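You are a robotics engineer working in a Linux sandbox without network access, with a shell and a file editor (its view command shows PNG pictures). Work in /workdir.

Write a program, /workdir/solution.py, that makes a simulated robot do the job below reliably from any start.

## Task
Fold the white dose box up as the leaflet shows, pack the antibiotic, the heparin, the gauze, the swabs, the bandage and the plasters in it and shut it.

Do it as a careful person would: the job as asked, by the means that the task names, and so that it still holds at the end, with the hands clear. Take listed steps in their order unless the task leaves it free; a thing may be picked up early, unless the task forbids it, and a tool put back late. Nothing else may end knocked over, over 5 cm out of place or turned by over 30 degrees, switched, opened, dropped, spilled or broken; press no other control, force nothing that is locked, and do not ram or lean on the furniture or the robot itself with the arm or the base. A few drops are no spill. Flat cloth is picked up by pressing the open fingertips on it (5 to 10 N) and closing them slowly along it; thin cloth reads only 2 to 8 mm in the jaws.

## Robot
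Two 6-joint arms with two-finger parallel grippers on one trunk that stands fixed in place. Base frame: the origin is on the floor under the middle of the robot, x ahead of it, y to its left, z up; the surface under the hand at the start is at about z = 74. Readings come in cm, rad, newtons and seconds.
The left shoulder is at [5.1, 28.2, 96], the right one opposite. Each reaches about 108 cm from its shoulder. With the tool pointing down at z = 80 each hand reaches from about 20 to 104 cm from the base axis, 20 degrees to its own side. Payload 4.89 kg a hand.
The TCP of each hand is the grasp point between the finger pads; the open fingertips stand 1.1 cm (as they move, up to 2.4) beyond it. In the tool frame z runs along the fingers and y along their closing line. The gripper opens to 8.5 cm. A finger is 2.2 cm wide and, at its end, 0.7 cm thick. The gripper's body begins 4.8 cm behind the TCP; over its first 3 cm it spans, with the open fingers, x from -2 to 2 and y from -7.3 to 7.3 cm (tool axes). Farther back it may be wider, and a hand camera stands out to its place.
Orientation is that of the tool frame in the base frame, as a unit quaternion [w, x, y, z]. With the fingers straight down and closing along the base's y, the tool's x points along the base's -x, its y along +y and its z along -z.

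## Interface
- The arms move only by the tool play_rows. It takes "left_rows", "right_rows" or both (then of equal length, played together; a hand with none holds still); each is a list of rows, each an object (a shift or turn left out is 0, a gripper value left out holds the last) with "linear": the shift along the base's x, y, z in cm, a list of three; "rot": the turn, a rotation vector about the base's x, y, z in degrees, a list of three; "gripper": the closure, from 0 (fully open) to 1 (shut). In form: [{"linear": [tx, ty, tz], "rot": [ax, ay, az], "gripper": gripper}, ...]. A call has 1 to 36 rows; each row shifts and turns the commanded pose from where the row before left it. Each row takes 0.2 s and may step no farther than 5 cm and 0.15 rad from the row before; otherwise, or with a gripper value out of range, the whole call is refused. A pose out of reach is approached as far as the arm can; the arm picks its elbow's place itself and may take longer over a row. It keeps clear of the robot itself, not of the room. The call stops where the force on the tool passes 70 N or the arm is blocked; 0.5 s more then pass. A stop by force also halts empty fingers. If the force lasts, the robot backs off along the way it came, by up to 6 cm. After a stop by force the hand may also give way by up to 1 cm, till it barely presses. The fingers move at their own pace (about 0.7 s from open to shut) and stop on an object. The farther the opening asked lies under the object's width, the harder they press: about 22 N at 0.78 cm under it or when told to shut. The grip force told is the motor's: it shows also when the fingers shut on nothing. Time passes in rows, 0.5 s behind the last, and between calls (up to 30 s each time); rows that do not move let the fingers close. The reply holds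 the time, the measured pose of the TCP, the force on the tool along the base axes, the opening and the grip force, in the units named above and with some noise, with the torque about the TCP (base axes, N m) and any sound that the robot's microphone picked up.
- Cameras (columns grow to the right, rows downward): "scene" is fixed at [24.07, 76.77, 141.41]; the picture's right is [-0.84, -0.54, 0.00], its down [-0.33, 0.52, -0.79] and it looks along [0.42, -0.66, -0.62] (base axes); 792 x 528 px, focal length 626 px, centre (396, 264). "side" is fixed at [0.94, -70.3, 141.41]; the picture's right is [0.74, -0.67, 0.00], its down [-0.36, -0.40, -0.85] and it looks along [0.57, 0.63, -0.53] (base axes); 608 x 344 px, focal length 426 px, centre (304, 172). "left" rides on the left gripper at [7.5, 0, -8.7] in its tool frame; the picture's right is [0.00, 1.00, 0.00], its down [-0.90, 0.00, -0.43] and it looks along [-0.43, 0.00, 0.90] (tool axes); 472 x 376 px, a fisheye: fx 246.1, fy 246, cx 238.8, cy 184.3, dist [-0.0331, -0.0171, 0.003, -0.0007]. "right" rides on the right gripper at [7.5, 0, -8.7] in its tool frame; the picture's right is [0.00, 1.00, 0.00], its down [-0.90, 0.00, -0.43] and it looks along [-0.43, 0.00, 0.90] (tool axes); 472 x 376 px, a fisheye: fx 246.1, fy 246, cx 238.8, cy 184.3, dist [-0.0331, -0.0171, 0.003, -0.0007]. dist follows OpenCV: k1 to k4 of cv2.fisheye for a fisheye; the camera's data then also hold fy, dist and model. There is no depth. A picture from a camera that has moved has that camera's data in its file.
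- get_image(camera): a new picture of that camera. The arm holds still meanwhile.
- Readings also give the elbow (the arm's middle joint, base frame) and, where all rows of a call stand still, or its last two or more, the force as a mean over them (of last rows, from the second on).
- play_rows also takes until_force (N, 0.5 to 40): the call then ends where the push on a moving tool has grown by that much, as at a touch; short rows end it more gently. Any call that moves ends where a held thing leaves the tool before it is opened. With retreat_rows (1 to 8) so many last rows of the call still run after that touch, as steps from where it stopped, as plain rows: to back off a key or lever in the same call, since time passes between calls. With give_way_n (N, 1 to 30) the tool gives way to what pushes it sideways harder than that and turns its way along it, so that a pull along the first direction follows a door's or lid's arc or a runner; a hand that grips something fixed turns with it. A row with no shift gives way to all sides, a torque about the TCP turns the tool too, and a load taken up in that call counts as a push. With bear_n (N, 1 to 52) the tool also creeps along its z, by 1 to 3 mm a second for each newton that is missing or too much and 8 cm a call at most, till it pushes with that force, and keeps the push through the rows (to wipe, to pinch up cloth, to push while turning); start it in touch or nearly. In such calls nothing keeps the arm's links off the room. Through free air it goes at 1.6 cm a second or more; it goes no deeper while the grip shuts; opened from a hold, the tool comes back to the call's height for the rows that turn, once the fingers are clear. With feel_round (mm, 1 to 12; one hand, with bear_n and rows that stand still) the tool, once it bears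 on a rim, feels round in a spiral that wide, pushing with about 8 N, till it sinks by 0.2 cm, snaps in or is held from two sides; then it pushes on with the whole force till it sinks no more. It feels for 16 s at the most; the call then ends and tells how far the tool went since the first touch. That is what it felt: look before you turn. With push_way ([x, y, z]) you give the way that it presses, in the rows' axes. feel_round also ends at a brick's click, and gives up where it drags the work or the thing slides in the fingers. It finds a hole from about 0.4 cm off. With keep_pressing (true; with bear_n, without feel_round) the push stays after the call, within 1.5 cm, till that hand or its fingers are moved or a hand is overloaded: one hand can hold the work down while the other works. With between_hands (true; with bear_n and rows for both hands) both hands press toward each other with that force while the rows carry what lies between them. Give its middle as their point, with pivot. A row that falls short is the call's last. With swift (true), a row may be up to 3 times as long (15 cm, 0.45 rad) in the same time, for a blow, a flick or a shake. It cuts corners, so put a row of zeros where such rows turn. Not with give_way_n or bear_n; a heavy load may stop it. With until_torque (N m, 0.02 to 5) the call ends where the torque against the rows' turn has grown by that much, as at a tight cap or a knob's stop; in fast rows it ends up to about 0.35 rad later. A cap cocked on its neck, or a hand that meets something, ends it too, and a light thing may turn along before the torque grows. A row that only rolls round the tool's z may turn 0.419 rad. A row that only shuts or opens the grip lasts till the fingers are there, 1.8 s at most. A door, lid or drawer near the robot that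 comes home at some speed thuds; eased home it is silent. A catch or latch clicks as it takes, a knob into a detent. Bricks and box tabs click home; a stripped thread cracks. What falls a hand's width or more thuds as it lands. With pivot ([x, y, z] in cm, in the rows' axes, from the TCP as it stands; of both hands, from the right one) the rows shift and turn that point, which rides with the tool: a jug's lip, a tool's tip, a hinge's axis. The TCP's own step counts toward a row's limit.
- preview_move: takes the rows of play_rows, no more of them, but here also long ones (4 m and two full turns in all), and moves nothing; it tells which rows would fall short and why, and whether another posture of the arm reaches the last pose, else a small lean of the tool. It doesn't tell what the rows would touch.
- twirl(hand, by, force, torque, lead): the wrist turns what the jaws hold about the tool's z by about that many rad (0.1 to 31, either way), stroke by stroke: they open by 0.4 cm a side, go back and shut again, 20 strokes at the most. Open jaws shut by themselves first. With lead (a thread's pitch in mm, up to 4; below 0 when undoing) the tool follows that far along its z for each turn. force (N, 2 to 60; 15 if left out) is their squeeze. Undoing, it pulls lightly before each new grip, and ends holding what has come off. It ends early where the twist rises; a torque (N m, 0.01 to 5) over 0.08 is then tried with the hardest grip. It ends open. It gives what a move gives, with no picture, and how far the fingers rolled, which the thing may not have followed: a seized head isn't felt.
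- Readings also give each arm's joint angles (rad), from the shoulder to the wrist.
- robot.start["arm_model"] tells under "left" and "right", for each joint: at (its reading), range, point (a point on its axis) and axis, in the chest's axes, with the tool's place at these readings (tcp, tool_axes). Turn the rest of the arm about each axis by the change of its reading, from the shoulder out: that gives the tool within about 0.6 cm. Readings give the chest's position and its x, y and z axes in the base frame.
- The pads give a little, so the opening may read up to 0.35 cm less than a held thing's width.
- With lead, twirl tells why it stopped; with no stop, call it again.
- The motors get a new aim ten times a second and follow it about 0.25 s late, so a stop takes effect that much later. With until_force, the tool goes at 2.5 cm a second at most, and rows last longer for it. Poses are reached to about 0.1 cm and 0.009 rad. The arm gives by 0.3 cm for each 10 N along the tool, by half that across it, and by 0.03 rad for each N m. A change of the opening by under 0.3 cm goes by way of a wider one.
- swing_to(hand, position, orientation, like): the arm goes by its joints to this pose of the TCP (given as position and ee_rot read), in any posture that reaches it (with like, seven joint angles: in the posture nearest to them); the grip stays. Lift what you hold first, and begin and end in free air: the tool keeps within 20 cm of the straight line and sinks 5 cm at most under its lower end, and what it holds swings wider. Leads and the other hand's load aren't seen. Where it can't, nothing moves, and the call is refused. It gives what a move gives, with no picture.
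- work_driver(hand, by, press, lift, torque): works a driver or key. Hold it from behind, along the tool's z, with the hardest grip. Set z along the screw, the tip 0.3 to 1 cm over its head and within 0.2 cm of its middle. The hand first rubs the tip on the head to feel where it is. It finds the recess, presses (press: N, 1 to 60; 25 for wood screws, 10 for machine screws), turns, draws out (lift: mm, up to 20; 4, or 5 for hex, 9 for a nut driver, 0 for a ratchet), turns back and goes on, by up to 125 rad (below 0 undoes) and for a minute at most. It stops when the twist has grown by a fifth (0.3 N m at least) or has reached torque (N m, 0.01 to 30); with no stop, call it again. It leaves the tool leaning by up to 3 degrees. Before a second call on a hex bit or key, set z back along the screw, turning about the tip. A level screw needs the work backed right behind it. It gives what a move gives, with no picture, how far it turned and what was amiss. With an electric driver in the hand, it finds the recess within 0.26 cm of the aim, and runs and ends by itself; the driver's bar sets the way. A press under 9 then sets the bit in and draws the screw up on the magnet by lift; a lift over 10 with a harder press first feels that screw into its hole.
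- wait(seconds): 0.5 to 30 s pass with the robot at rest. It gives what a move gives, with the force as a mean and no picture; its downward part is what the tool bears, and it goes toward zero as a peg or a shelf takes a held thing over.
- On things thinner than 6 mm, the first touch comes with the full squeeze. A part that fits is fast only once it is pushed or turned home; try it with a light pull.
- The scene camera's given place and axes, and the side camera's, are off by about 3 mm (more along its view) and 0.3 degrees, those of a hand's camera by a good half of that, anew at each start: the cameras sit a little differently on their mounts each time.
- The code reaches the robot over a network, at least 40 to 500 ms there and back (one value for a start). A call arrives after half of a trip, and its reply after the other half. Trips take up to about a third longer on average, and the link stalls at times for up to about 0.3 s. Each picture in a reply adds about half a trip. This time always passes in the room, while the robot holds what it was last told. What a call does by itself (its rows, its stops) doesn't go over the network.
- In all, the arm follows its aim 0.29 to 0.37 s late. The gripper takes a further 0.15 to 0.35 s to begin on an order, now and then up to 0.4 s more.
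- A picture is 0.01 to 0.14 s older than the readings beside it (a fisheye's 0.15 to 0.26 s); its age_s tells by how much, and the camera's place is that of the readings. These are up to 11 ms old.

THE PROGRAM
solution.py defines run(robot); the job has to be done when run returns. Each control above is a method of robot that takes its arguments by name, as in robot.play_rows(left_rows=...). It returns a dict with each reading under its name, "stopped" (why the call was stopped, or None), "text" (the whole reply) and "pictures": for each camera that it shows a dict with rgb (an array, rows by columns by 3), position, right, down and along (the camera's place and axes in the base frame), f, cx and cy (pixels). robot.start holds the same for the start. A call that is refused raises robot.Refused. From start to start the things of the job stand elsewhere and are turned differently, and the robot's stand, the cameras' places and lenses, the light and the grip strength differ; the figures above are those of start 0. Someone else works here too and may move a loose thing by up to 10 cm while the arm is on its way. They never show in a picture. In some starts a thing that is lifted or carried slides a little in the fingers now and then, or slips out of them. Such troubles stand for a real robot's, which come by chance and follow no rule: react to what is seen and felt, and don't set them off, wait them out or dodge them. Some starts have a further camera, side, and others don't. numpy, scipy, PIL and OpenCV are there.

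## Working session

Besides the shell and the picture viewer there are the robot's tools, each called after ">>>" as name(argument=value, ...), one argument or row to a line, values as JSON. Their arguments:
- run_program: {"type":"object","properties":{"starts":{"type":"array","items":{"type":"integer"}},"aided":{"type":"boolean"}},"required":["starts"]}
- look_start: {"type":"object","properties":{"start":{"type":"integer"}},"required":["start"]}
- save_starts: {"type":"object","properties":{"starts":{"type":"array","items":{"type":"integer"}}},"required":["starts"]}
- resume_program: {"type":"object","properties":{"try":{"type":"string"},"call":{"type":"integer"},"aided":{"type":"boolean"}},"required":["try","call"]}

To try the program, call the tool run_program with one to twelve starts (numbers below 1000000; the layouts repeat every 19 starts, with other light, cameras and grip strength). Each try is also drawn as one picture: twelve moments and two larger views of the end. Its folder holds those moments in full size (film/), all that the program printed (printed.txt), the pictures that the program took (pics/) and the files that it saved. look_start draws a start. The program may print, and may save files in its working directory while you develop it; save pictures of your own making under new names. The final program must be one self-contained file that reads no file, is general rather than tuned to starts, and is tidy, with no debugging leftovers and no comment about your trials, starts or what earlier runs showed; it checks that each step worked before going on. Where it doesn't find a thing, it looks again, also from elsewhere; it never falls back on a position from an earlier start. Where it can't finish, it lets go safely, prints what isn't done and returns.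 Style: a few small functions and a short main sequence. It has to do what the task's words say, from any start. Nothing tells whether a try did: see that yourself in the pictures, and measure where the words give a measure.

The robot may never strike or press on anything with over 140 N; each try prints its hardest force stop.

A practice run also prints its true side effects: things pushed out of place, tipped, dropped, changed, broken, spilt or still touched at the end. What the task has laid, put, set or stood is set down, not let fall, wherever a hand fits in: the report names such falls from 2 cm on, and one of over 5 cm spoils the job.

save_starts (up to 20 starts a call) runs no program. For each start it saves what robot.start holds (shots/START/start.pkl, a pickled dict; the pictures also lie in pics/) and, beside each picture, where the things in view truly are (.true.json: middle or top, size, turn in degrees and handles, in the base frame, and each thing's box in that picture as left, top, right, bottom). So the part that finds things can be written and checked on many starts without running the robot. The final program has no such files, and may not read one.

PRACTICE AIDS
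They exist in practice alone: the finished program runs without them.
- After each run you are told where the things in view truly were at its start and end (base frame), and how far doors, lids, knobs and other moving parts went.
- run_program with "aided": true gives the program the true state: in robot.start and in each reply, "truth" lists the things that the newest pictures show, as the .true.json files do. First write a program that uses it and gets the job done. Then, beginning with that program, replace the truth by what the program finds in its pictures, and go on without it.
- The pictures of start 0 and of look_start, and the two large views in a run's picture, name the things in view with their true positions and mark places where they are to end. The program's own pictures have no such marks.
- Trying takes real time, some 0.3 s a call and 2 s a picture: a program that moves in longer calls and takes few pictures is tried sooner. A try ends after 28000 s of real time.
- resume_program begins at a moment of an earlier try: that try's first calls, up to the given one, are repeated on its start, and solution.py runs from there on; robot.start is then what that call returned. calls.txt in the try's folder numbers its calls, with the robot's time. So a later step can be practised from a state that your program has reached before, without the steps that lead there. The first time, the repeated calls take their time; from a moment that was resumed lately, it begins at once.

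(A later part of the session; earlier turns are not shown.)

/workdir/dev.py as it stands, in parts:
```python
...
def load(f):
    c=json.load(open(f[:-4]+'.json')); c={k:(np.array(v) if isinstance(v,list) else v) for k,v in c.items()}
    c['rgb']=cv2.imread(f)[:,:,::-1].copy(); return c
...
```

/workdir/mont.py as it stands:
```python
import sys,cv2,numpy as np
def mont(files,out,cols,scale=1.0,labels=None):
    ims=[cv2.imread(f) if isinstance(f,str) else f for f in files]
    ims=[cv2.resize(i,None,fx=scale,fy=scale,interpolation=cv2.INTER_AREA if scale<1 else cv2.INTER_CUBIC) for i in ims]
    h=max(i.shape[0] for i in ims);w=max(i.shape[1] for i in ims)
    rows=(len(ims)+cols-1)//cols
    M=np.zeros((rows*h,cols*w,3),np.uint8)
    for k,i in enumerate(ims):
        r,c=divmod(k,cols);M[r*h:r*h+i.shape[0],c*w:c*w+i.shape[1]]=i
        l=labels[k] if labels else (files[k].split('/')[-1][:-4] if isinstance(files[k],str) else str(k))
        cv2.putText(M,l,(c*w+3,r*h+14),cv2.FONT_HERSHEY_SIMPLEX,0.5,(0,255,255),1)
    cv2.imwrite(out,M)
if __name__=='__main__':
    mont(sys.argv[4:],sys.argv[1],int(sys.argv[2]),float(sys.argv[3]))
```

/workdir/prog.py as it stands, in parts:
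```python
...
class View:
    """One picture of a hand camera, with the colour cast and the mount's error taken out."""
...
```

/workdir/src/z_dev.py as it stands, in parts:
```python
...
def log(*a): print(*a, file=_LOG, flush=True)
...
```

>>> run_program(
  starts=[6,0,5,9,14,16],
  aided=true,
)

```text
start 6: the program ran to its end; ended at 141 s after 105 calls; force stops 0; side effects: none; picture: runs/043_start6/film.png
truly, at the start (base frame, cm): white dose box middle [66.0, 8.3, 74.1], turned -169.0 degrees; antibiotic middle [78.4, 40.9, 75.1], turned 67.0 degrees; white dose box inside top [66.1, 8.1, 74.3], turned -169.0 degrees; heparin middle [85.5, 51.2, 75.0], turned -3.0 degrees; gauze middle [62.2, 40.7, 75.0], turned 143.0 degrees; swabs middle [57.5, -30.9, 75.1], turned -11.0 degrees; bandage middle [86.9, -30.9, 75.2], turned 95.0 degrees; plasters middle [64.2, -43.0, 74.9], turned -99.0 degrees; white dose box lid middle [70.7, -15.4, 74.1], turned to 0.0 degrees (shut 90.0, open 0.0); white dose box right lid wing middle [58.2, -18.2, 74.1], turned to 0.0 degrees (shut 90.0, open 0.0); white dose box lid flap middle [72.9, -26.6, 74.1], turned to 0.0 degrees (shut 90.0, open 0.0); white dose box back wall middle [68.4, -3.8, 74.1], turned to -0.0 degrees (shut 90.0, open 0.0); white dose box right back ear middle [54.8, -6.4, 74.1], turned to 0.0 degrees (shut 90.0, open 0.0); white dose box right front ear middle [50.1, 17.6, 74.1], turned to -0.0 degrees (shut 90.0, open 0.0); white dose box inner wall middle [62.5, 26.2, 74.1], turned to -0.0 degrees (shut 90.0, open 0.0); white dose box wall top middle [63.1, 23.3, 74.1], turned to -0.0 degrees (shut 90.0, open 0.0)
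truly, at the end (base frame, cm): white dose box middle [68.6, 7.6, 74.1], turned -175.0 degrees; antibiotic middle [78.4, 40.9, 75.1], turned 67.0 degrees; white dose box inside top [68.7, 7.4, 74.3], turned -175.0 degrees; heparin middle [85.5, 51.2, 75.0], turned -3.0 degrees; gauze middle [62.2, 40.7, 75.0], turned 143.0 degrees; swabs middle [74.0, -39.5, 75.1], turned -11.0 degrees; bandage middle [86.9, -30.9, 75.2], turned 95.0 degrees; plasters middle [64.2, -43.0, 74.9], turned -99.0 degrees; white dose box front wall middle [67.5, 19.9, 74.2], turned to 0.1 degrees (shut 90.0, open 0.0); white dose box lid middle [70.8, -16.4, 74.1], turned to 0.0 degrees (shut 90.0, open 0.0); white dose box wall top middle [67.3, 22.9, 74.2], turned to -0.0 degrees (shut 90.0, open 0.0); white dose box inner wall middle [67.0, 25.8, 74.2], turned to -0.0 degrees (shut 90.0, open 0.0); white dose box left front ear middle [81.3, 21.1, 74.2], turned to 0.1 degrees (shut 90.0, open 0.0); white dose box back wall middle [69.8, -4.7, 74.1], turned to -0.0 degrees (shut 90.0, open 0.0); white dose box lid flap middle [71.8, -27.7, 74.2], turned to 0.0 degrees (shut 90.0, open 0.0); white dose box left lid wing middle [83.6, -15.6, 74.2], turned to 0.1 degrees (shut 90.0, open 0.0)
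truly, parts that move: white dose box lid turns from 90 (shut) to 0 (open) degrees: 0 at the start, 0 to 0 on the way, 0 at the end; white dose box right lid wing turns from 90 (shut) to 0 (open) degrees: 0 at the start, 0 to 0.1 on the way, 0.1 at the end; white dose box lid flap turns from 90 (shut) to 0 (open) degrees: 0 at the start, 0 to 0 on the way, 0 at the end; white dose box back wall turns from 90 (shut) to 0 (open) degrees: -0 at the start, -0 to -0 on the way, -0 at the end; white dose box right back ear turns from 90 (shut) to 0 (open) degrees: 0 at the start, 0 to 0 on the way, 0 at the end; white dose box right front ear turns from 90 (shut) to 0 (open) degrees: -0 at the start, -0 to -0 on the way, 0 at the end; white dose box inner wall turns from 90 (shut) to 0 (open) degrees: -0 at the start, -0 to -0 on the way, -0 at the end; white dose box wall top turns from 90 (shut) to 0 (open) degrees: -0 at the start, -0 to -0 on the way, -0 at the end
Stopped: the blank does not come to lie clear. Not done: make room; fold the sides up; fold the front ears in; fold the front wall and roll it in; fold the back ears in; crease the wings and the flap; fold the back wall up; pack the box; shut the lid.

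start 0: the program ran to its end; ended at 205 s after 133 calls; force stops 0; side effects: none; picture: runs/043_start0/film.png
truly, at the start (base frame, cm): white dose box middle [63.8, 9.6, 74.1], turned 163.0 degrees; antibiotic middle [55.8, 41.5, 75.1], turned 90.0 degrees; white dose box inside top [63.8, 9.4, 74.3], turned 163.0 degrees; heparin middle [88.8, 38.4, 75.0], turned -105.0 degrees; gauze middle [65.1, 38.9, 75.0], turned -122.0 degrees; swabs middle [77.2, -33.1, 75.1], turned 83.0 degrees; bandage middle [56.0, -33.6, 75.2], turned -12.0 degrees; plasters middle [64.1, -50.2, 74.9], turned -92.0 degrees; white dose box right front ear middle [54.3, 25.4, 74.1], turned to -0.0 degrees (shut 90.0, open 0.0); white dose box wall top middle [68.4, 24.2, 74.1], turned to -0.0 degrees (shut 90.0, open 0.0); white dose box front wall middle [67.5, 21.3, 74.1], turned to -0.0 degrees (shut 90.0, open 0.0); white dose box inner wall middle [69.3, 27.0, 74.1], turned to -0.0 degrees (shut 90.0, open 0.0); white dose box lid middle [56.6, -13.5, 74.1], turned to 0.0 degrees (shut 90.0, open 0.0); white dose box lid flap middle [53.2, -24.3, 74.1], turned to 0.0 degrees (shut 90.0, open 0.0); white dose box right lid wing middle [44.3, -10.0, 74.1], turned to 0.0 degrees (shut 90.0, open 0.0); white dose box right side middle [50.7, 13.7, 74.1], turned to 0.0 degrees (shut 90.0, open 0.0)
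truly, at the end (base frame, cm): white dose box middle [62.9, 8.0, 74.2], turned 179.0 degrees; antibiotic middle [67.1, 51.3, 75.1], turned 90.0 degrees; white dose box inside top [62.9, 7.8, 74.3], turned 179.0 degrees; heparin middle [85.3, 38.9, 75.0], turned -105.0 degrees; gauze middle [66.2, 39.4, 75.0], turned -123.0 degrees; swabs middle [77.2, -33.1, 75.1], turned 83.0 degrees; bandage middle [56.6, -39.2, 75.2], turned -11.0 degrees; plasters middle [64.1, -50.2, 74.9], turned -92.0 degrees; white dose box lid middle [62.4, -16.2, 74.1], turned to 0.0 degrees (shut 90.0, open 0.0); white dose box front wall middle [63.2, 20.3, 74.2], turned to 0.0 degrees (shut 90.0, open 0.0); white dose box wall top middle [63.3, 23.3, 74.2], turned to -0.0 degrees (shut 90.0, open 0.0); white dose box left lid wing middle [75.2, -16.8, 74.2], turned to 0.1 degrees (shut 90.0, open 0.0); white dose box inner wall middle [63.4, 26.2, 74.2], turned to -0.0 degrees (shut 90.0, open 0.0); white dose box back wall middle [62.7, -4.4, 74.2], turned to -0.0 degrees (shut 90.0, open 0.0); white dose box left front ear middle [77.0, 19.9, 74.2], turned to 0.0 degrees (shut 90.0, open 0.0); white dose box lid flap middle [62.2, -27.5, 74.2], turned to 0.1 degrees (shut 90.0, open 0.0)
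truly, parts that move: white dose box right front ear turns from 90 (shut) to 0 (open) degrees: -0 at the start, -0 to -0 on the way, 0 at the end; white dose box wall top turns from 90 (shut) to 0 (open) degrees: -0 at the start, -0 to -0 on the way, -0 at the end; white dose box front wall turns from 90 (shut) to 0 (open) degrees: -0 at the start, -0 to -0 on the way, 0 at the end; white dose box inner wall turns from 90 (shut) to 0 (open) degrees: -0 at the start, -0 to -0 on the way, -0 at the end; white dose box lid turns from 90 (shut) to 0 (open) degrees: 0 at the start, 0 to 0 on the way, 0 at the end; white dose box lid flap turns from 90 (shut) to 0 (open) degrees: 0 at the start, 0 to 0.1 on the way, 0.1 at the end; white dose box right lid wing turns from 90 (shut) to 0 (open) degrees: 0 at the start, 0 to 0.1 on the way, 0.1 at the end; white dose box right side turns from 90 (shut) to 0 (open) degrees: 0 at the start, 0 to 0 on the way, 0 at the end
Stopped: the blank does not come to lie clear. Not done: make room; fold the sides up; fold the front ears in; fold the front wall and roll it in; fold the back ears in; crease the wings and the flap; fold the back wall up; pack the box; shut the lid.

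start 5: the program ran to its end; ended at 287 s after 213 calls; force stops 0; side effects: none; picture: runs/043_start5/film.png
truly, at the start (base frame, cm): white dose box middle [65.4, 0.4, 74.1], turned -171.0 degrees; antibiotic middle [49.4, 26.1, 75.1], turned -119.0 degrees; white dose box inside top [65.4, 0.3, 74.3], turned -171.0 degrees; heparin middle [68.4, 36.0, 75.0], turned -37.0 degrees; gauze middle [87.4, 14.0, 75.0], turned -25.0 degrees; swabs middle [57.9, -54.1, 75.1], turned -134.0 degrees; bandage middle [55.3, -38.3, 75.2], turned 8.0 degrees; plasters middle [75.6, -52.1, 74.9], turned -142.0 degrees; white dose box lid flap middle [71.1, -34.6, 74.1], turned to 0.0 degrees (shut 90.0, open 0.0); white dose box lid middle [69.2, -23.4, 74.1], turned to 0.0 degrees (shut 90.0, open 0.0); white dose box right front ear middle [49.8, 10.3, 74.1], turned to -0.0 degrees (shut 90.0, open 0.0); white dose box front wall middle [63.4, 12.6, 74.1], turned to -0.0 degrees (shut 90.0, open 0.0); white dose box wall top middle [62.9, 15.6, 74.1], turned to -0.0 degrees (shut 90.0, open 0.0); white dose box right lid wing middle [56.7, -25.8, 74.1], turned to 0.0 degrees (shut 90.0, open 0.0); white dose box inner wall middle [62.5, 18.5, 74.1], turned to -0.0 degrees (shut 90.0, open 0.0); white dose box right side middle [51.7, -1.8, 74.1], turned to 0.0 degrees (shut 90.0, open 0.0)
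truly, at the end (base frame, cm): white dose box middle [62.6, -0.1, 74.2], turned -175.0 degrees; antibiotic middle [49.9, 29.5, 75.1], turned -119.0 degrees; white dose box inside top [62.6, -0.3, 74.3], turned -175.0 degrees; heparin middle [68.4, 36.0, 75.0], turned -37.0 degrees; gauze middle [86.2, 20.2, 75.0], turned -26.0 degrees; swabs middle [57.9, -54.1, 75.1], turned -134.0 degrees; bandage middle [51.9, -46.9, 75.2], turned 8.0 degrees; plasters middle [75.6, -52.1, 74.9], turned -142.0 degrees; white dose box lid middle [64.7, -24.1, 74.1], turned to 0.0 degrees (shut 90.0, open 0.0); white dose box front wall middle [61.5, 12.2, 74.2], turned to 0.0 degrees (shut 90.0, open 0.0); white dose box wall top middle [61.3, 15.2, 74.2], turned to -0.0 degrees (shut 90.0, open 0.0); white dose box inner wall middle [61.0, 18.1, 74.2], turned to -0.0 degrees (shut 90.0, open 0.0); white dose box left front ear middle [75.3, 13.3, 74.2], turned to 0.0 degrees (shut 90.0, open 0.0); white dose box lid flap middle [65.7, -35.4, 74.2], turned to 0.1 degrees (shut 90.0, open 0.0); white dose box back wall middle [63.7, -12.4, 74.2], turned to -0.0 degrees (shut 90.0, open 0.0); white dose box left lid wing middle [77.5, -23.4, 74.2], turned to 0.1 degrees (shut 90.0, open 0.0)
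truly, parts that move: white dose box lid flap turns from 90 (shut) to 0 (open) degrees: 0 at the start, 0 to 0.1 on the way, 0.1 at the end; white dose box lid turns from 90 (shut) to 0 (open) degrees: 0 at the start, 0 to 0 on the way, 0 at the end; white dose box right front ear turns from 90 (shut) to 0 (open) degrees: -0 at the start, -0 to -0 on the way, 0 at the end; white dose box front wall turns from 90 (shut) to 0 (open) degrees: -0 at the start, -0 to -0 on the way, 0 at the end; white dose box wall top turns from 90 (shut) to 0 (open) degrees: -0 at the start, -0 to -0 on the way, -0 at the end; white dose box right lid wing turns from 90 (shut) to 0 (open) degrees: 0 at the start, 0 to 0.1 on the way, 0.1 at the end; white dose box inner wall turns from 90 (shut) to 0 (open) degrees: -0 at the start, -0 to -0 on the way, -0 at the end; white dose box right side turns from 90 (shut) to 0 (open) degrees: 0 at the start, 0 to 0 on the way, 0 at the end
Stopped: the blank does not come to lie clear. Not done: make room; fold the sides up; fold the front ears in; fold the front wall and roll it in; fold the back ears in; crease the wings and the flap; fold the back wall up; pack the box; shut the lid.

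start 9: the program ran to its end; ended at 259 s after 143 calls; force stops 0; side effects: none; picture: runs/043_start9/film.png
truly, at the start (base frame, cm): white dose box middle [74.4, 13.1, 74.2], turned -163.0 degrees; antibiotic middle [69.6, 55.2, 75.1], turned -99.0 degrees; white dose box inside top [74.5, 12.9, 74.3], turned -163.0 degrees; heparin middle [75.4, 42.0, 75.0], turned -105.0 degrees; gauze middle [101.8, 35.0, 75.0], turned 80.0 degrees; swabs middle [65.2, -25.3, 75.1], turned -43.0 degrees; bandage middle [61.0, -39.9, 75.2], turned 117.0 degrees; plasters middle [80.2, -35.6, 74.9], turned 40.0 degrees; white dose box right lid wing middle [69.5, -14.1, 74.1], turned to 0.0 degrees (shut 90.0, open 0.0); white dose box right front ear middle [57.6, 20.7, 74.2], turned to 0.0 degrees (shut 90.0, open 0.0); white dose box inner wall middle [69.0, 30.5, 74.1], turned to 0.0 degrees (shut 90.0, open 0.0); white dose box right back ear middle [64.9, -2.7, 74.2], turned to 0.0 degrees (shut 90.0, open 0.0); white dose box wall top middle [69.9, 27.7, 74.1], turned to 0.0 degrees (shut 90.0, open 0.0); white dose box front wall middle [70.8, 24.9, 74.2], turned to 0.0 degrees (shut 90.0, open 0.0); white dose box right side middle [61.2, 9.0, 74.2], turned to 0.0 degrees (shut 90.0, open 0.0); white dose box lid middle [81.6, -10.0, 74.1], turned to 0.0 degrees (shut 90.0, open 0.0)
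truly, at the end (base frame, cm): white dose box middle [71.0, 7.2, 74.2], turned -173.0 degrees; antibiotic middle [69.6, 55.2, 75.1], turned -99.0 degrees; white dose box inside top [71.0, 7.0, 74.3], turned -173.0 degrees; heparin middle [75.4, 42.0, 75.0], turned -105.0 degrees; gauze middle [92.0, 36.8, 75.0], turned 79.0 degrees; swabs middle [72.1, -41.9, 75.1], turned -44.0 degrees; bandage middle [61.0, -39.9, 75.2], turned 117.0 degrees; plasters middle [82.6, -38.8, 74.9], turned 40.0 degrees; white dose box lid middle [74.1, -16.7, 74.1], turned to 0.0 degrees (shut 90.0, open 0.0); white dose box front wall middle [69.4, 19.4, 74.2], turned to 0.0 degrees (shut 90.0, open 0.0); white dose box wall top middle [69.0, 22.4, 74.2], turned to -0.0 degrees (shut 90.0, open 0.0); white dose box lid flap middle [75.6, -28.0, 74.2], turned to 0.2 degrees (shut 90.0, open 0.0); white dose box inner wall middle [68.7, 25.3, 74.2], turned to -0.0 degrees (shut 90.0, open 0.0); white dose box right lid wing middle [61.5, -18.7, 74.2], turned to 0.2 degrees (shut 90.0, open 0.0); white dose box left front ear middle [83.1, 21.1, 74.2], turned to 0.0 degrees (shut 90.0, open 0.0); white dose box back wall middle [72.6, -5.0, 74.2], turned to -0.0 degrees (shut 90.0, open 0.0)
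truly, parts that move: white dose box right lid wing turns from 90 (shut) to 0 (open) degrees: 0 at the start, 0 to 0.2 on the way, 0.2 at the end; white dose box right front ear turns from 90 (shut) to 0 (open) degrees: 0 at the start, 0 to 0 on the way, 0 at the end; white dose box inner wall turns from 90 (shut) to 0 (open) degrees: 0 at the start, 0 to 0 on the way, -0 at the end; white dose box right back ear turns from 90 (shut) to 0 (open) degrees: 0 at the start, 0 to 0 on the way, 0 at the end; white dose box wall top turns from 90 (shut) to 0 (open) degrees: 0 at the start, 0 to 0 on the way, -0 at the end; white dose box front wall turns from 90 (shut) to 0 (open) degrees: 0 at the start, 0 to 0 on the way, 0 at the end; white dose box right side turns from 90 (shut) to 0 (open) degrees: 0 at the start, 0 to 0 on the way, 0 at the end; white dose box lid turns from 90 (shut) to 0 (open) degrees: 0 at the start, 0 to 0 on the way, 0 at the end
Stopped: the blank does not come to lie clear. Not done: make room; fold the sides up; fold the front ears in; fold the front wall and roll it in; fold the back ears in; crease the wings and the flap; fold the back wall up; pack the box; shut the lid.

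start 14: the program ran to its end; ended at 47 s after 40 calls; force stops 0; side effects: none; picture: runs/043_start14/film.png
truly, at the start (base frame, cm): white dose box middle [61.2, -1.8, 74.1], turned 162.0 degrees; antibiotic middle [46.8, 24.6, 75.1], turned -131.0 degrees; white dose box inside top [61.2, -1.9, 74.3], turned 162.0 degrees; heparin middle [70.8, 27.6, 75.0], turned 68.0 degrees; gauze middle [49.4, 33.4, 75.0], turned -179.0 degrees; swabs middle [55.2, -56.1, 75.1], turned -176.0 degrees; bandage middle [53.3, -47.4, 75.2], turned 99.0 degrees; plasters middle [71.0, -46.5, 74.9], turned 155.0 degrees; white dose box lid flap middle [50.3, -35.5, 74.1], turned to 0.0 degrees (shut 90.0, open 0.0); white dose box right front ear middle [51.9, 14.1, 74.1], turned to -0.0 degrees (shut 90.0, open 0.0); white dose box left lid wing middle [65.8, -29.0, 74.1], turned to 0.0 degrees (shut 90.0, open 0.0); white dose box inner wall middle [66.9, 15.6, 74.1], turned to -0.0 degrees (shut 90.0, open 0.0); white dose box lid middle [53.8, -24.7, 74.1], turned to 0.0 degrees (shut 90.0, open 0.0); white dose box wall top middle [66.0, 12.8, 74.1], turned to -0.0 degrees (shut 90.0, open 0.0); white dose box front wall middle [65.0, 9.9, 74.1], turned to -0.0 degrees (shut 90.0, open 0.0); white dose box right side middle [48.1, 2.5, 74.1], turned to 0.0 degrees (shut 90.0, open 0.0)
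truly, at the end (base frame, cm): white dose box middle [61.2, -1.8, 74.1], turned 162.0 degrees; antibiotic middle [46.8, 24.6, 75.1], turned -131.0 degrees; white dose box inside top [61.2, -1.9, 74.3], turned 162.0 degrees; heparin middle [70.8, 27.6, 75.0], turned 68.0 degrees; gauze middle [49.4, 33.4, 75.0], turned -179.0 degrees; swabs middle [55.2, -56.1, 75.1], turned -176.0 degrees; bandage middle [53.3, -47.4, 75.2], turned 99.0 degrees; plasters middle [71.0, -46.5, 74.9], turned 155.0 degrees; white dose box left lid wing middle [65.8, -29.0, 74.1], turned to 0.0 degrees (shut 90.0, open 0.0); white dose box lid flap middle [50.3, -35.5, 74.1], turned to 0.0 degrees (shut 90.0, open 0.0)
truly, parts that move: white dose box lid flap turns from 90 (shut) to 0 (open) degrees: 0 at the start, 0 to 0 on the way, 0 at the end; white dose box right front ear turns from 90 (shut) to 0 (open) degrees: -0 at the start, -0 to -0 on the way, -0 at the end; white dose box left lid wing turns from 90 (shut) to 0 (open) degrees: 0 at the start, 0 to 0 on the way, 0 at the end; white dose box inner wall turns from 90 (shut) to 0 (open) degrees: -0 at the start, -0 to -0 on the way, -0 at the end; white dose box lid turns from 90 (shut) to 0 (open) degrees: 0 at the start, 0 to 0 on the way, 0 at the end; white dose box wall top turns from 90 (shut) to 0 (open) degrees: -0 at the start, -0 to -0 on the way, -0 at the end; white dose box front wall turns from 90 (shut) to 0 (open) degrees: -0 at the start, -0 to -0 on the way, -0 at the end; white dose box right side turns from 90 (shut) to 0 (open) degrees: 0 at the start, 0 to 0 on the way, 0 at the end
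Stopped: not to be seen: gauze. Not done: make room; fold the sides up; fold the front ears in; fold the front wall and roll it in; fold the back ears in; crease the wings and the flap; fold the back wall up; pack the box; shut the lid.

start 16: the program ran to its end; ended at 310 s after 158 calls; force stops 0; side effects: none; picture: runs/043_start16/film.png
truly, at the start (base frame, cm): white dose box middle [72.7, 5.6, 74.1], turned -176.0 degrees; antibiotic middle [52.3, 17.0, 75.1], turned 84.0 degrees; white dose box inside top [72.7, 5.5, 74.3], turned -176.0 degrees; heparin middle [66.3, 35.7, 75.0], turned -27.0 degrees; gauze middle [87.0, 37.4, 75.0], turned -80.0 degrees; swabs middle [76.4, -41.2, 75.1], turned -72.0 degrees; bandage middle [62.8, -41.4, 75.2], turned 161.0 degrees; plasters middle [58.0, -57.0, 74.9], turned -107.0 degrees; white dose box right lid wing middle [61.5, -19.6, 74.1], turned to 0.0 degrees (shut 90.0, open 0.0); white dose box right front ear middle [58.2, 17.0, 74.1], turned to -0.0 degrees (shut 90.0, open 0.0); white dose box right side middle [58.9, 4.8, 74.1], turned to 0.0 degrees (shut 90.0, open 0.0); white dose box right back ear middle [59.7, -7.4, 74.1], turned to 0.0 degrees (shut 90.0, open 0.0); white dose box lid flap middle [74.9, -29.8, 74.1], turned to 0.0 degrees (shut 90.0, open 0.0); white dose box lid middle [74.2, -18.4, 74.1], turned to 0.0 degrees (shut 90.0, open 0.0); white dose box front wall middle [72.0, 17.9, 74.1], turned to -0.0 degrees (shut 90.0, open 0.0); white dose box wall top middle [71.8, 20.9, 74.1], turned to -0.0 degrees (shut 90.0, open 0.0)
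truly, at the end (base frame, cm): white dose box middle [70.5, 8.7, 74.2], turned -173.0 degrees; antibiotic middle [52.4, 32.4, 75.1], turned 82.0 degrees; white dose box inside top [70.5, 8.5, 74.3], turned -173.0 degrees; heparin middle [66.3, 35.7, 75.0], turned -27.0 degrees; gauze middle [87.0, 37.4, 75.0], turned -80.0 degrees; swabs middle [76.4, -41.2, 75.1], turned -72.0 degrees; bandage middle [62.8, -41.4, 75.2], turned 161.0 degrees; plasters middle [58.0, -57.0, 74.9], turned -107.0 degrees; white dose box inner wall middle [69.3, 19.2, 80.0], turned to 72.4 degrees (shut 90.0, open 0.0); white dose box wall top middle [69.0, 21.5, 78.7], turned to 33.3 degrees (shut 90.0, open 0.0); white dose box right side middle [59.0, 7.3, 76.8], turned to 81.2 degrees (shut 90.0, open 0.0); white dose box front wall middle [69.2, 19.9, 76.3], turned to 52.1 degrees (shut 90.0, open 0.0); white dose box right front ear middle [60.8, 17.0, 77.2], turned to 88.0 degrees (shut 90.0, open 0.0); white dose box left front ear middle [77.9, 19.0, 77.1], turned to 88.3 degrees (shut 90.0, open 0.0); white dose box right back ear middle [60.4, -4.8, 76.8], turned to -0.5 degrees (shut 90.0, open 0.0); white dose box left side middle [81.9, 10.0, 76.8], turned to 83.4 degrees (shut 90.0, open 0.0)
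truly, parts that move: white dose box right lid wing turns from 90 (shut) to 0 (open) degrees: 0 at the start, 0 to 0.1 on the way, 0.1 at the end; white dose box right front ear turns from 90 (shut) to 0 (open) degrees: -0 at the start, -9.3 to 162.5 on the way, 88 at the end; white dose box right side turns from 90 (shut) to 0 (open) degrees: 0 at the start, 0 to 139.1 on the way, 81.2 at the end; white dose box right back ear turns from 90 (shut) to 0 (open) degrees: 0 at the start, -9.3 to 0.1 on the way, -0.5 at the end; white dose box lid flap turns from 90 (shut) to 0 (open) degrees: 0 at the start, 0 to 0.1 on the way, 0.1 at the end; white dose box lid turns from 90 (shut) to 0 (open) degrees: 0 at the start, -0.2 to 0 on the way, -0.2 at the end; white dose box front wall turns from 90 (shut) to 0 (open) degrees: -0 at the start, -0.1 to 90.6 on the way, 52.1 at the end; white dose box wall top turns from 90 (shut) to 0 (open) degrees: -0 at the start, -0 to 61.4 on the way, 33.3 at the end
Stopped: the tabs do not click into their slots. Not done: fold the front wall and roll it in; fold the back ears in; crease the wings and the flap; fold the back wall up; pack the box; shut the lid.
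```

```bash
cd /workdir; cat > L.sh <<'EOF'
#!/bin/bash
# L.sh run start pattern : grep the log
grep -E "$3" /workdir/runs/$1_start$2/log.txt | cut -c1-${4:-200}
EOF
chmod +x L.sh; ./L.sh 043 6 "drag|fit|pack #|pick|set_down|release" | head -42; ./L.sh 043 14 "pack|fit" | head
```

```text
   fit #6 find_blank:652 (65.8 8.0 11.0) q0.99 err(-0.26 -0.21 -0.1) 
   fit #15 calibrate:663 (65.8 8.2 11.4) q0.93 err(-0.22 -0.08 0.3) 
   fit #21 find_blank:652 (65.8 8.4 11.2) q1.00 err(-0.19 0.11 0.1) 
   pack #24 swabs (57.5 -30.9 -11) err(0.02 -0.01 -0)
#25 28.1 pick:479 r(-15.80 -36.76 3.22) F(0.7 0.2 -0.7) o6.65 | err(-0.19 0.11 0.0)  
#26 29.9 pick:480 r(-15.78 -36.91 0.04) F(-0.1 -0.4 -0.1) o6.65 | err(-0.19 0.11 0.0)  
#27 31.9 pick:481 r(-15.78 -36.91 0.07) F(-0.1 -0.3 0.2) o4.72 | err(-0.19 0.11 0.0)  
#28 33.1 pick:482 r(-15.83 -36.99 3.52) F(0.0 0.1 0.2) o4.72 | err(-0.19 0.11 0.0)  
#29 34.8 set_down:501 r(-1.21 -48.60 3.39) F(-0.5 0.5 0.1) o4.72 | err(-0.19 0.11 0.1)  
#30 37.5 set_down:502 r(-1.24 -48.65 0.07) F(1.3 0.7 -0.7) o4.72 | err(-0.19 0.11 0.1)  !! stopped in row 10 (right hand): F
#31 38.9 release:495 r(-1.34 -48.55 0.06) F(-0.4 0.6 0.4) o5.81 | err(-0.19 0.11 0.1)  
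#32 40.9 release:496.rise r(-1.30 -48.54 18.85) F(0.2 -0.4 0.2) o5.81 | err(-0.19 0.11 0.0)  
   fit #39 find_blank:652 (65.8 8.4 11.1) q1.00 err(-0.19 0.11 0.0) 
#40 50.1 drag_blank:641 l(2.86 8.27 14.06) F(-0.3 0.1 0.6) o0.00 r(2.95 -23.46 14.31) F(0.7 -0.0 0.2) o0.00 | err(-0.19 0.11 0.0)  
#41 51.5 drag_blank:641 l(2.62 8.23 1.52) F(0.1 -0.6 0.4) o0.00 r(2.88 -23.32 1.92) F(-0.2 -0.2 1.3) o0.00 | err(-0.19 0.11 0.0)  
#42 53.0 drag_blank:642 l(2.74 8.27 0.32) F(-2.8 1.6 11.2) o0.00 r(2.97 -23.46 0.33) F(0.0 0.1 2.7) o0.00 | err(-0.19 0.11 0.0)  
#43 55.4 drag_blank:643 l(5.80 7.03 0.30) F(-5.1 2.8 13.1) o0.00 r(-0.10 -24.20 0.34) F(1.6 1.6 2.9) o0.00 | err(-2.01 0.92 4.3)  
#44 56.3 drag_blank:645 l(2.91 8.24 2.82) F(0.9 -0.5 0.2) o0.00 r(2.88 -23.37 3.25) F(-0.7 -0.1 -0.1) o0.00 | err(-0.63 0.38 -6.7)  
#45 58.1 drag_blank:646 l(3.02 8.31 24.00) F(-0.1 0.9 -0.6) o0.00 r(3.00 -23.53 24.16) F(-0.2 -0.6 -0.5) o0.00 | err(-0.63 0.38 -6.7)  
   fit #51 find_blank:652 (67.8 7.9 6.7) q1.00 err(-0.20 0.18 0.0) 
#52 66.0 drag_blank:641 l(2.64 8.25 14.05) F(-0.9 -0.8 0.7) o0.00 r(3.14 -23.32 14.41) F(0.2 -0.7 0.3) o0.00 | err(-0.20 0.18 0.0)  
#53 67.4 drag_blank:641 l(2.86 8.37 1.52) F(0.2 -0.3 -0.3) o0.00 r(2.93 -23.46 1.84) F(-0.6 -0.0 0.8) o0.00 | err(-0.20 0.18 0.0)  
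#54 68.9 drag_blank:642 l(2.96 8.36 0.32) F(-3.8 3.2 11.9) o0.00 r(3.02 -23.39 0.34) F(1.4 -0.1 2.7) o0.00 | err(-0.20 0.18 0.0)  
#55 70.9 drag_blank:643 l(3.79 8.11 0.30) F(-4.5 0.4 12.2) o0.00 r(0.10 -23.45 0.34) F(0.7 0.0 2.8) o0.00 | err(-0.59 0.31 1.2)  
#56 72.6 drag_blank:645 l(2.93 8.32 3.06) F(0.3 -0.2 -1.4) o0.00 r(2.90 -23.37 3.31) F(-0.1 -0.7 -0.6) o0.00 | err(-0.74 0.47 -5.4)  
#57 74.6 drag_blank:646 l(2.69 8.29 24.17) F(1.1 0.2 0.4) o0.00 r(2.97 -23.46 24.45) F(-0.8 0.3 0.3) o0.00 | err(-0.74 0.47 -5.4)  
   fit #63 find_blank:652 (68.2 7.7 5.4) q1.00 err(-0.25 0.12 0.0) 
#64 83.0 drag_blank:641 l(2.87 8.12 13.83) F(0.6 0.0 -0.1) o0.00 r(3.04 -23.58 14.36) F(-0.8 0.6 -0.6) o0.00 | err(-0.25 0.12 0.1)  
#65 84.4 drag_blank:641 l(3.02 8.14 1.44) F(0.1 -0.6 0.5) o0.00 r(3.22 -23.48 1.95) F(-0.8 -0.7 -0.4) o0.00 | err(-0.25 0.12 0.1)  
#66 85.8 drag_blank:642 l(2.99 8.20 0.31) F(-3.2 0.7 10.4) o0.00 r(3.18 -23.48 0.32) F(0.1 0.7 2.2) o0.00 | err(-0.25 0.12 0.1)  
#67 87.9 drag_blank:643 l(3.03 8.24 0.31) F(-3.6 -1.3 9.4) o0.00 r(0.14 -23.26 0.33) F(2.4 -1.1 2.1) o0.00 | err(-0.25 0.12 0.1)  
#68 89.5 drag_blank:645 l(3.11 8.14 3.02) F(-0.7 -0.1 0.5) o0.00 r(2.96 -23.50 3.39) F(0.0 0.0 -0.1) o0.00 | err(-0.96 0.49 -5.3)  
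#69 91.5 drag_blank:646 l(3.06 8.42 24.05) F(-0.5 0.0 -0.3) o0.00 r(3.09 -23.08 24.48) F(-0.5 0.0 0.2) o0.00 | err(-0.96 0.49 -5.3)  
   fit #75 find_blank:652 (68.3 7.7 5.3) q1.00 err(-0.22 0.16 0.1) 
#76 100.7 drag_blank:641 l(3.14 8.28 13.89) F(-0.5 -0.4 0.4) o0.00 r(3.05 -23.45 14.67) F(0.0 1.5 0.0) o0.00 | err(-0.22 0.16 0.1)  
#77 102.2 drag_blank:641 l(3.03 8.16 1.50) F(-0.2 -0.9 0.4) o0.00 r(3.20 -23.56 2.27) F(0.7 0.2 1.0) o0.00 | err(-0.22 0.16 0.1)  
#78 103.6 drag_blank:642 l(3.01 8.19 0.30) F(-2.9 1.3 10.0) o0.00 r(3.20 -23.55 0.41) F(-0.3 0.0 -0.6) o0.00 | err(-0.22 0.16 0.1)  
#79 105.6 drag_blank:643 l(3.11 8.17 0.32) F(-3.9 0.2 10.2) o0.00 r(0.16 -23.38 0.38) F(0.1 0.6 0.3) o0.00 | err(-0.32 0.17 0.1)  
#80 106.7 drag_blank:645 l(3.07 8.19 3.10) F(0.2 0.1 1.3) o0.00 r(3.05 -23.46 3.43) F(0.1 -1.1 0.4) o0.00 | err(-1.05 0.50 -5.2)  
#81 108.7 drag_blank:646 l(3.02 8.34 24.13) F(0.7 -0.2 0.2) o0.00 r(3.19 -23.42 24.54) F(-0.6 -1.2 0.4) o0.00 | err(-1.05 0.50 -5.2)  
   fit #87 find_blank:652 (68.4 7.8 5.2) q1.00 err(-0.21 0.18 -0.0) 
#88 117.1 drag_blank:641 l(3.14 8.09 13.98) F(-0.6 0.1 0.0) o0.00 r(3.20 -23.46 14.40) F(-0.8 0.7 -0.4) o0.00 | err(-0.21 0.18 -0.0)  
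   fit #7 find_blank:652 (61.1 -2.2 -17.9) q0.91 err(0.06 -0.36 0.0) 
   fit #16 calibrate:663 (61.1 -1.8 -18.2) q0.97 err(-0.13 -0.04 -0.1) 
   fit #22 find_blank:652 (61.3 -1.8 -18.0) q0.91 err(0.06 0.01 -0.0) 
   pack #22 gauze None None
   pack #28 gauze None None
   pack #34 gauze None None
   pack #40 gauze None None
```

```bash
cd /workdir && for s in 0 5 9 16; do echo == $s; ./L.sh 043 $s "fit|pack #|slide|TRUTH|FAIL" 150 | head -22; done; ./L.sh 043 16 "==" 250
```

```text
== 0
   fit #6 find_blank:652 (63.9 9.4 -17.3) q1.00 err(0.12 -0.13 0.1) 
   fit #15 calibrate:663 (63.9 9.6 -17.3) q0.98 err(0.10 -0.01 0.1) 
   fit #21 find_blank:652 (63.8 9.6 -17.2) q1.00 err(0.01 0.02 0.1) 
   pack #24 antibiotic (55.8 41.5 -90) err(-0.03 0.05 0)
#25 32.2 slide:536 l(-15.92 27.75 4.03) F(-0.0 0.1 0.2) o0.00 | err(0.01 0.02 0.2)  
#26 33.8 slide:537 l(-15.87 27.79 2.74) F(-0.3 0.1 0.5) o0.00 | err(0.01 0.02 0.2)  !! stopped in row 1 (left hand): F
#27 37.1 slide:538 l(-16.17 38.76 2.73) F(-0.2 -0.4 2.1) o0.00 | err(0.01 0.02 0.1)  
#28 38.9 slide:541 l(-23.88 40.36 16.79) F(-0.4 -0.0 0.1) o0.00 | err(0.01 0.02 0.1)  
   pack #31 bandage (56.0 -33.7 -11) err(0.04 -0.05 1)
   fit #47 find_blank:652 (63.8 9.6 -17.2) q1.00 err(0.01 -0.00 0.1) 
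   pack #50 antibiotic (58.7 52.1 -90) err(-0.10 0.05 0)
#51 78.0 slide:536 l(-16.38 38.81 4.15) F(-0.6 0.5 0.0) o0.00 | err(0.01 -0.00 0.1)  
#52 79.7 slide:537 l(-16.29 38.90 2.73) F(-0.0 0.4 1.2) o0.00 | err(0.01 -0.00 0.1)  !! stopped in row 1 (left hand): F
#53 82.0 slide:538 l(-11.28 39.75 2.72) F(-3.6 0.8 7.4) o0.00 | err(0.01 -0.00 0.1)  
#54 83.8 slide:541 l(-18.87 41.41 16.59) F(-0.6 -0.2 -0.2) o0.00 | err(0.01 -0.00 0.1)  
   pack #58 heparin (88.8 38.5 75) err(-0.00 0.06 -0)
#59 93.2 slide:536 l(16.43 34.57 3.90) F(0.6 -0.2 0.1) o0.00 | err(0.01 -0.00 0.3)  
#60 94.9 slide:537 l(16.31 34.72 2.52) F(-0.4 -0.2 0.9) o0.00 | err(0.01 -0.00 0.3)  !! stopped in row 1 (left hand): F
#61 96.8 slide:538 l(12.80 34.16 2.52) F(2.3 0.7 2.9) o0.00 | err(0.01 -0.00 0.3)  
#62 98.6 slide:541 l(5.29 35.73 16.43) F(-0.8 0.3 0.1) o0.00 | err(0.01 -0.00 0.3)  
   fit #69 find_blank:652 (63.8 9.6 -17.3) q1.00 err(-0.01 0.01 0.1) 
   pack #72 gauze (65.0 39.0 58) err(-0.05 0.08 -0)
== 5
   fit #6 find_blank:652 (65.4 0.3 8.9) q0.96 err(-0.02 -0.14 -0.3) 
   fit #15 calibrate:663 (65.5 0.3 9.1) q0.99 err(0.05 -0.09 -0.1) 
   fit #21 find_blank:652 (65.4 0.3 9.2) q0.98 err(0.01 -0.07 0.0) 
   pack #21 plasters None None
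   pack #27 plasters None None
   pack #36 antibiotic (49.4 26.1 61) err(0.05 0.00 -0)
   pack #47 bandage (55.3 -38.3 8) err(0.05 -0.01 0)
   pack #59 gauze (87.5 14.0 -25) err(0.06 -0.04 0)
#60 86.5 slide:536 l(24.98 9.20 3.66) F(-0.2 0.0 -0.1) o0.00 | err(0.01 -0.07 -0.0)  
#61 88.0 slide:537 l(24.96 9.20 2.53) F(-0.4 -0.3 0.7) o0.00 | err(0.01 -0.07 -0.0)  !! stopped in row 1 (left hand): F
#62 90.3 slide:538 l(24.31 15.40 2.49) F(0.0 0.3 -0.3) o0.00 | err(0.01 -0.07 -0.0)  
#63 92.0 slide:541 l(18.26 20.16 16.54) F(0.1 -0.2 0.5) o0.00 | err(0.01 -0.07 -0.0)  
   fit #71 find_blank:652 (65.4 0.3 9.2) q0.99 err(0.02 -0.09 -0.0) 
   pack #71 plasters None None
   pack #77 plasters None None
   pack #86 gauze (86.8 16.7 -27) err(0.09 -0.04 -1)
   pack #90 gauze (86.8 16.7 -27) err(0.14 0.01 -1)
#91 126.8 slide:536 l(24.61 12.26 3.82) F(0.0 -0.4 0.2) o0.00 | err(0.02 -0.09 -0.0)  
#92 128.4 slide:537 l(24.61 12.14 2.51) F(0.3 0.1 0.4) o0.00 | err(0.02 -0.09 -0.0)  !! stopped in row 1 (left hand): F
#93 130.2 slide:538 l(24.84 15.31 2.53) F(-0.3 0.2 1.7) o0.00 | err(0.02 -0.09 -0.0)  
#94 131.9 slide:541 l(18.81 20.19 16.59) F(-0.1 -0.7 0.5) o0.00 | err(0.02 -0.09 -0.0)  
   fit #101 find_blank:652 (65.4 0.3 9.2) q0.98 err(0.01 -0.07 0.0) 
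== 9
   fit #6 find_blank:652 (74.4 13.1 16.9) q1.00 err(-0.04 0.01 -0.3) 
   fit #15 calibrate:663 (74.4 13.1 17.1) q1.00 err(0.03 0.03 -0.1) 
   fit #21 find_blank:652 (74.4 13.1 17.1) q1.00 err(0.02 0.02 -0.1) 
   pack #24 swabs (65.1 -25.3 -44) err(-0.08 0.01 -1)
   pack #36 plasters (80.2 -35.7 40) err(0.00 -0.06 -0)
   pack #40 plasters (80.2 -35.7 40) err(0.02 -0.10 -0)
   pack #51 gauze (101.5 35.1 80) err(-0.30 0.09 -0)
   pack #55 gauze (101.5 35.1 80) err(-0.29 0.09 -0)
#56 97.8 slide:536 l(33.14 12.22 3.87) F(-0.5 0.1 0.1) o0.01 | err(0.02 0.02 -0.1)  
#57 99.6 slide:537 l(33.25 12.22 2.54) F(0.5 0.2 0.9) o0.01 | err(0.02 0.02 -0.1)  !! stopped in row 1 (left hand): F
#58 103.6 slide:538 l(21.33 18.13 2.32) F(-0.7 0.6 -0.9) o0.01 | err(0.02 0.02 -0.1)  
#59 105.4 slide:541 l(15.92 23.44 16.19) F(0.2 0.2 -0.2) o0.01 | err(0.02 0.02 -0.1)  
   fit #67 find_blank:652 (74.4 13.1 17.1) q1.00 err(0.03 0.03 -0.1) 
   pack #70 gauze (100.3 35.2 80) err(-0.25 0.09 -0)
#71 124.9 slide:536 l(32.19 12.36 3.89) F(-0.3 0.3 -0.4) o0.01 | err(0.03 0.03 -0.0)  
#72 126.8 slide:537 l(32.12 12.35 2.51) F(0.2 -0.5 1.5) o0.01 | err(0.03 0.03 -0.0)  !! stopped in row 1 (left hand): F
#73 130.6 slide:538 l(21.49 18.55 2.34) F(0.5 0.9 0.1) o0.01 | err(0.03 0.03 0.0)  
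#74 132.6 slide:541 l(16.24 24.04 16.37) F(0.1 -0.1 -0.4) o0.01 | err(0.03 0.03 -0.1)  
   fit #81 find_blank:652 (74.4 13.1 17.1) q1.00 err(0.03 0.01 -0.1) 
   pack #84 gauze (98.6 35.8 80) err(-0.27 0.11 -0)
#85 150.9 slide:536 l(30.69 14.06 3.97) F(-0.1 -0.5 0.3) o0.01 | err(0.03 0.01 -0.0)  
#86 152.7 slide:537 l(30.68 13.95 2.53) F(0.3 -0.7 1.1) o0.01 | err(0.03 0.01 -0.0)  !! stopped in row 1 (left hand): F
== 16
   fit #6 find_blank:652 (72.6 5.5 3.5) q0.96 err(-0.08 -0.07 -0.0) 
   fit #15 calibrate:663 (72.7 5.6 3.5) q0.98 err(0.02 0.05 -0.0) 
   fit #21 find_blank:652 (72.8 5.6 3.5) q1.00 err(0.08 0.01 -0.1) 
   pack #24 antibiotic (52.4 17.0 84) err(0.10 -0.04 0)
   pack #32 antibiotic (51.2 21.1 82) err(0.09 -0.07 -0)
   pack #36 antibiotic (51.2 21.2 82) err(0.08 -0.03 -0)
   fit #51 find_blank:652 (72.8 5.6 3.5) q1.00 err(0.08 0.02 -0.1) 
   fit #63 find_blank:652 (70.4 5.8 2.2) q1.00 err(0.04 -0.02 -0.1) 
   fit #75 find_blank:652 (69.7 5.9 1.4) q1.00 err(-0.00 -0.01 -0.0) 
   fit #81 locate:413 (69.8 5.8 1.4) q0.54 err(0.08 -0.06 0.1) 
   fit #91 locate:413 (69.8 5.9 1.5) q0.55 err(-0.00 -0.11 -0.1) ls83 lbe-5 lfe-5
   fit #104 locate:413 (70.1 4.6 1.5) q0.55 err(0.03 -0.09 -0.0) rs81 ls83 lbe-5 lfe-5
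   fit #113 locate:413 (70.2 4.6 1.6) q0.55 err(0.04 -0.07 0.1) rs81 ls83 lbe-5 rfe90 lfe90
   fit #139 locate:413 (70.5 5.0 1.5) q0.70 err(0.09 0.11 -0.3) iw120 fw90 wt59 rfe90 lfe90 rs88 ls88
FAILED the tabs do not click into their slots
== make room #0 
== fold the sides up #75 {'left': [0.215, 0.126, 0.028, -0.001, 0.003, -0.001], 'right': [0.058, 0.067, 0.066, 0.0, -0.0, 0.0]}
== fold the front ears in #98 
== fold the front wall and roll it in #110 
```

```bash
cd /workdir && cat > vw.py <<'EOF'
import pickle,glob,sys
exec(open('/workdir/prog.py').read())
from mont import mont
def V_(run,start,n):
    d=pickle.load(open(f'/workdir/runs/{run}_start{start}/view_{n:04d}.pkl','rb')); v=View(d['hand'],d['pic'],d['gains'],d['mount']); v.d=d; v.n=n; return v
def allv(run,start): return [V_(run,start,int(f[-8:-4])) for f in sorted(glob.glob(f'/workdir/runs/{run}_start{start}/view_*.pkl'))]
def bgr(a): return np.ascontiguousarray(np.clip(a,0,255).astype(np.uint8)[:,:,::-1])
if __name__=='__main__':
    vs=[V_(sys.argv[1],*map(int,a.split(':'))) for a in sys.argv[4:]]
    mont([bgr(v.rgb) for v in vs],'/workdir/v/a.png',int(sys.argv[2]),float(sys.argv[3]),sys.argv[4:])
EOF
ls runs/043_start14/view*|tr '\n' ' '|sed 's/runs.043_start14.view_//g'; python3 vw.py 043 4 0.8 14:3 14:6 14:7 14:9 14:18 14:21 14:24 14:27
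```

```text
0003.pkl 0004.pkl 0006.pkl 0007.pkl 0009.pkl 0010.pkl 0012.pkl 0013.pkl 0015.pkl 0016.pkl 0018.pkl 0019.pkl 0021.pkl 0022.pkl 0024.pkl 0025.pkl 0027.pkl 0028.pkl 0030.pkl 0031.pkl 0033.pkl 0034.pkl 0036.pkl 0037.pkl 0039.pkl 0040.pkl 
```

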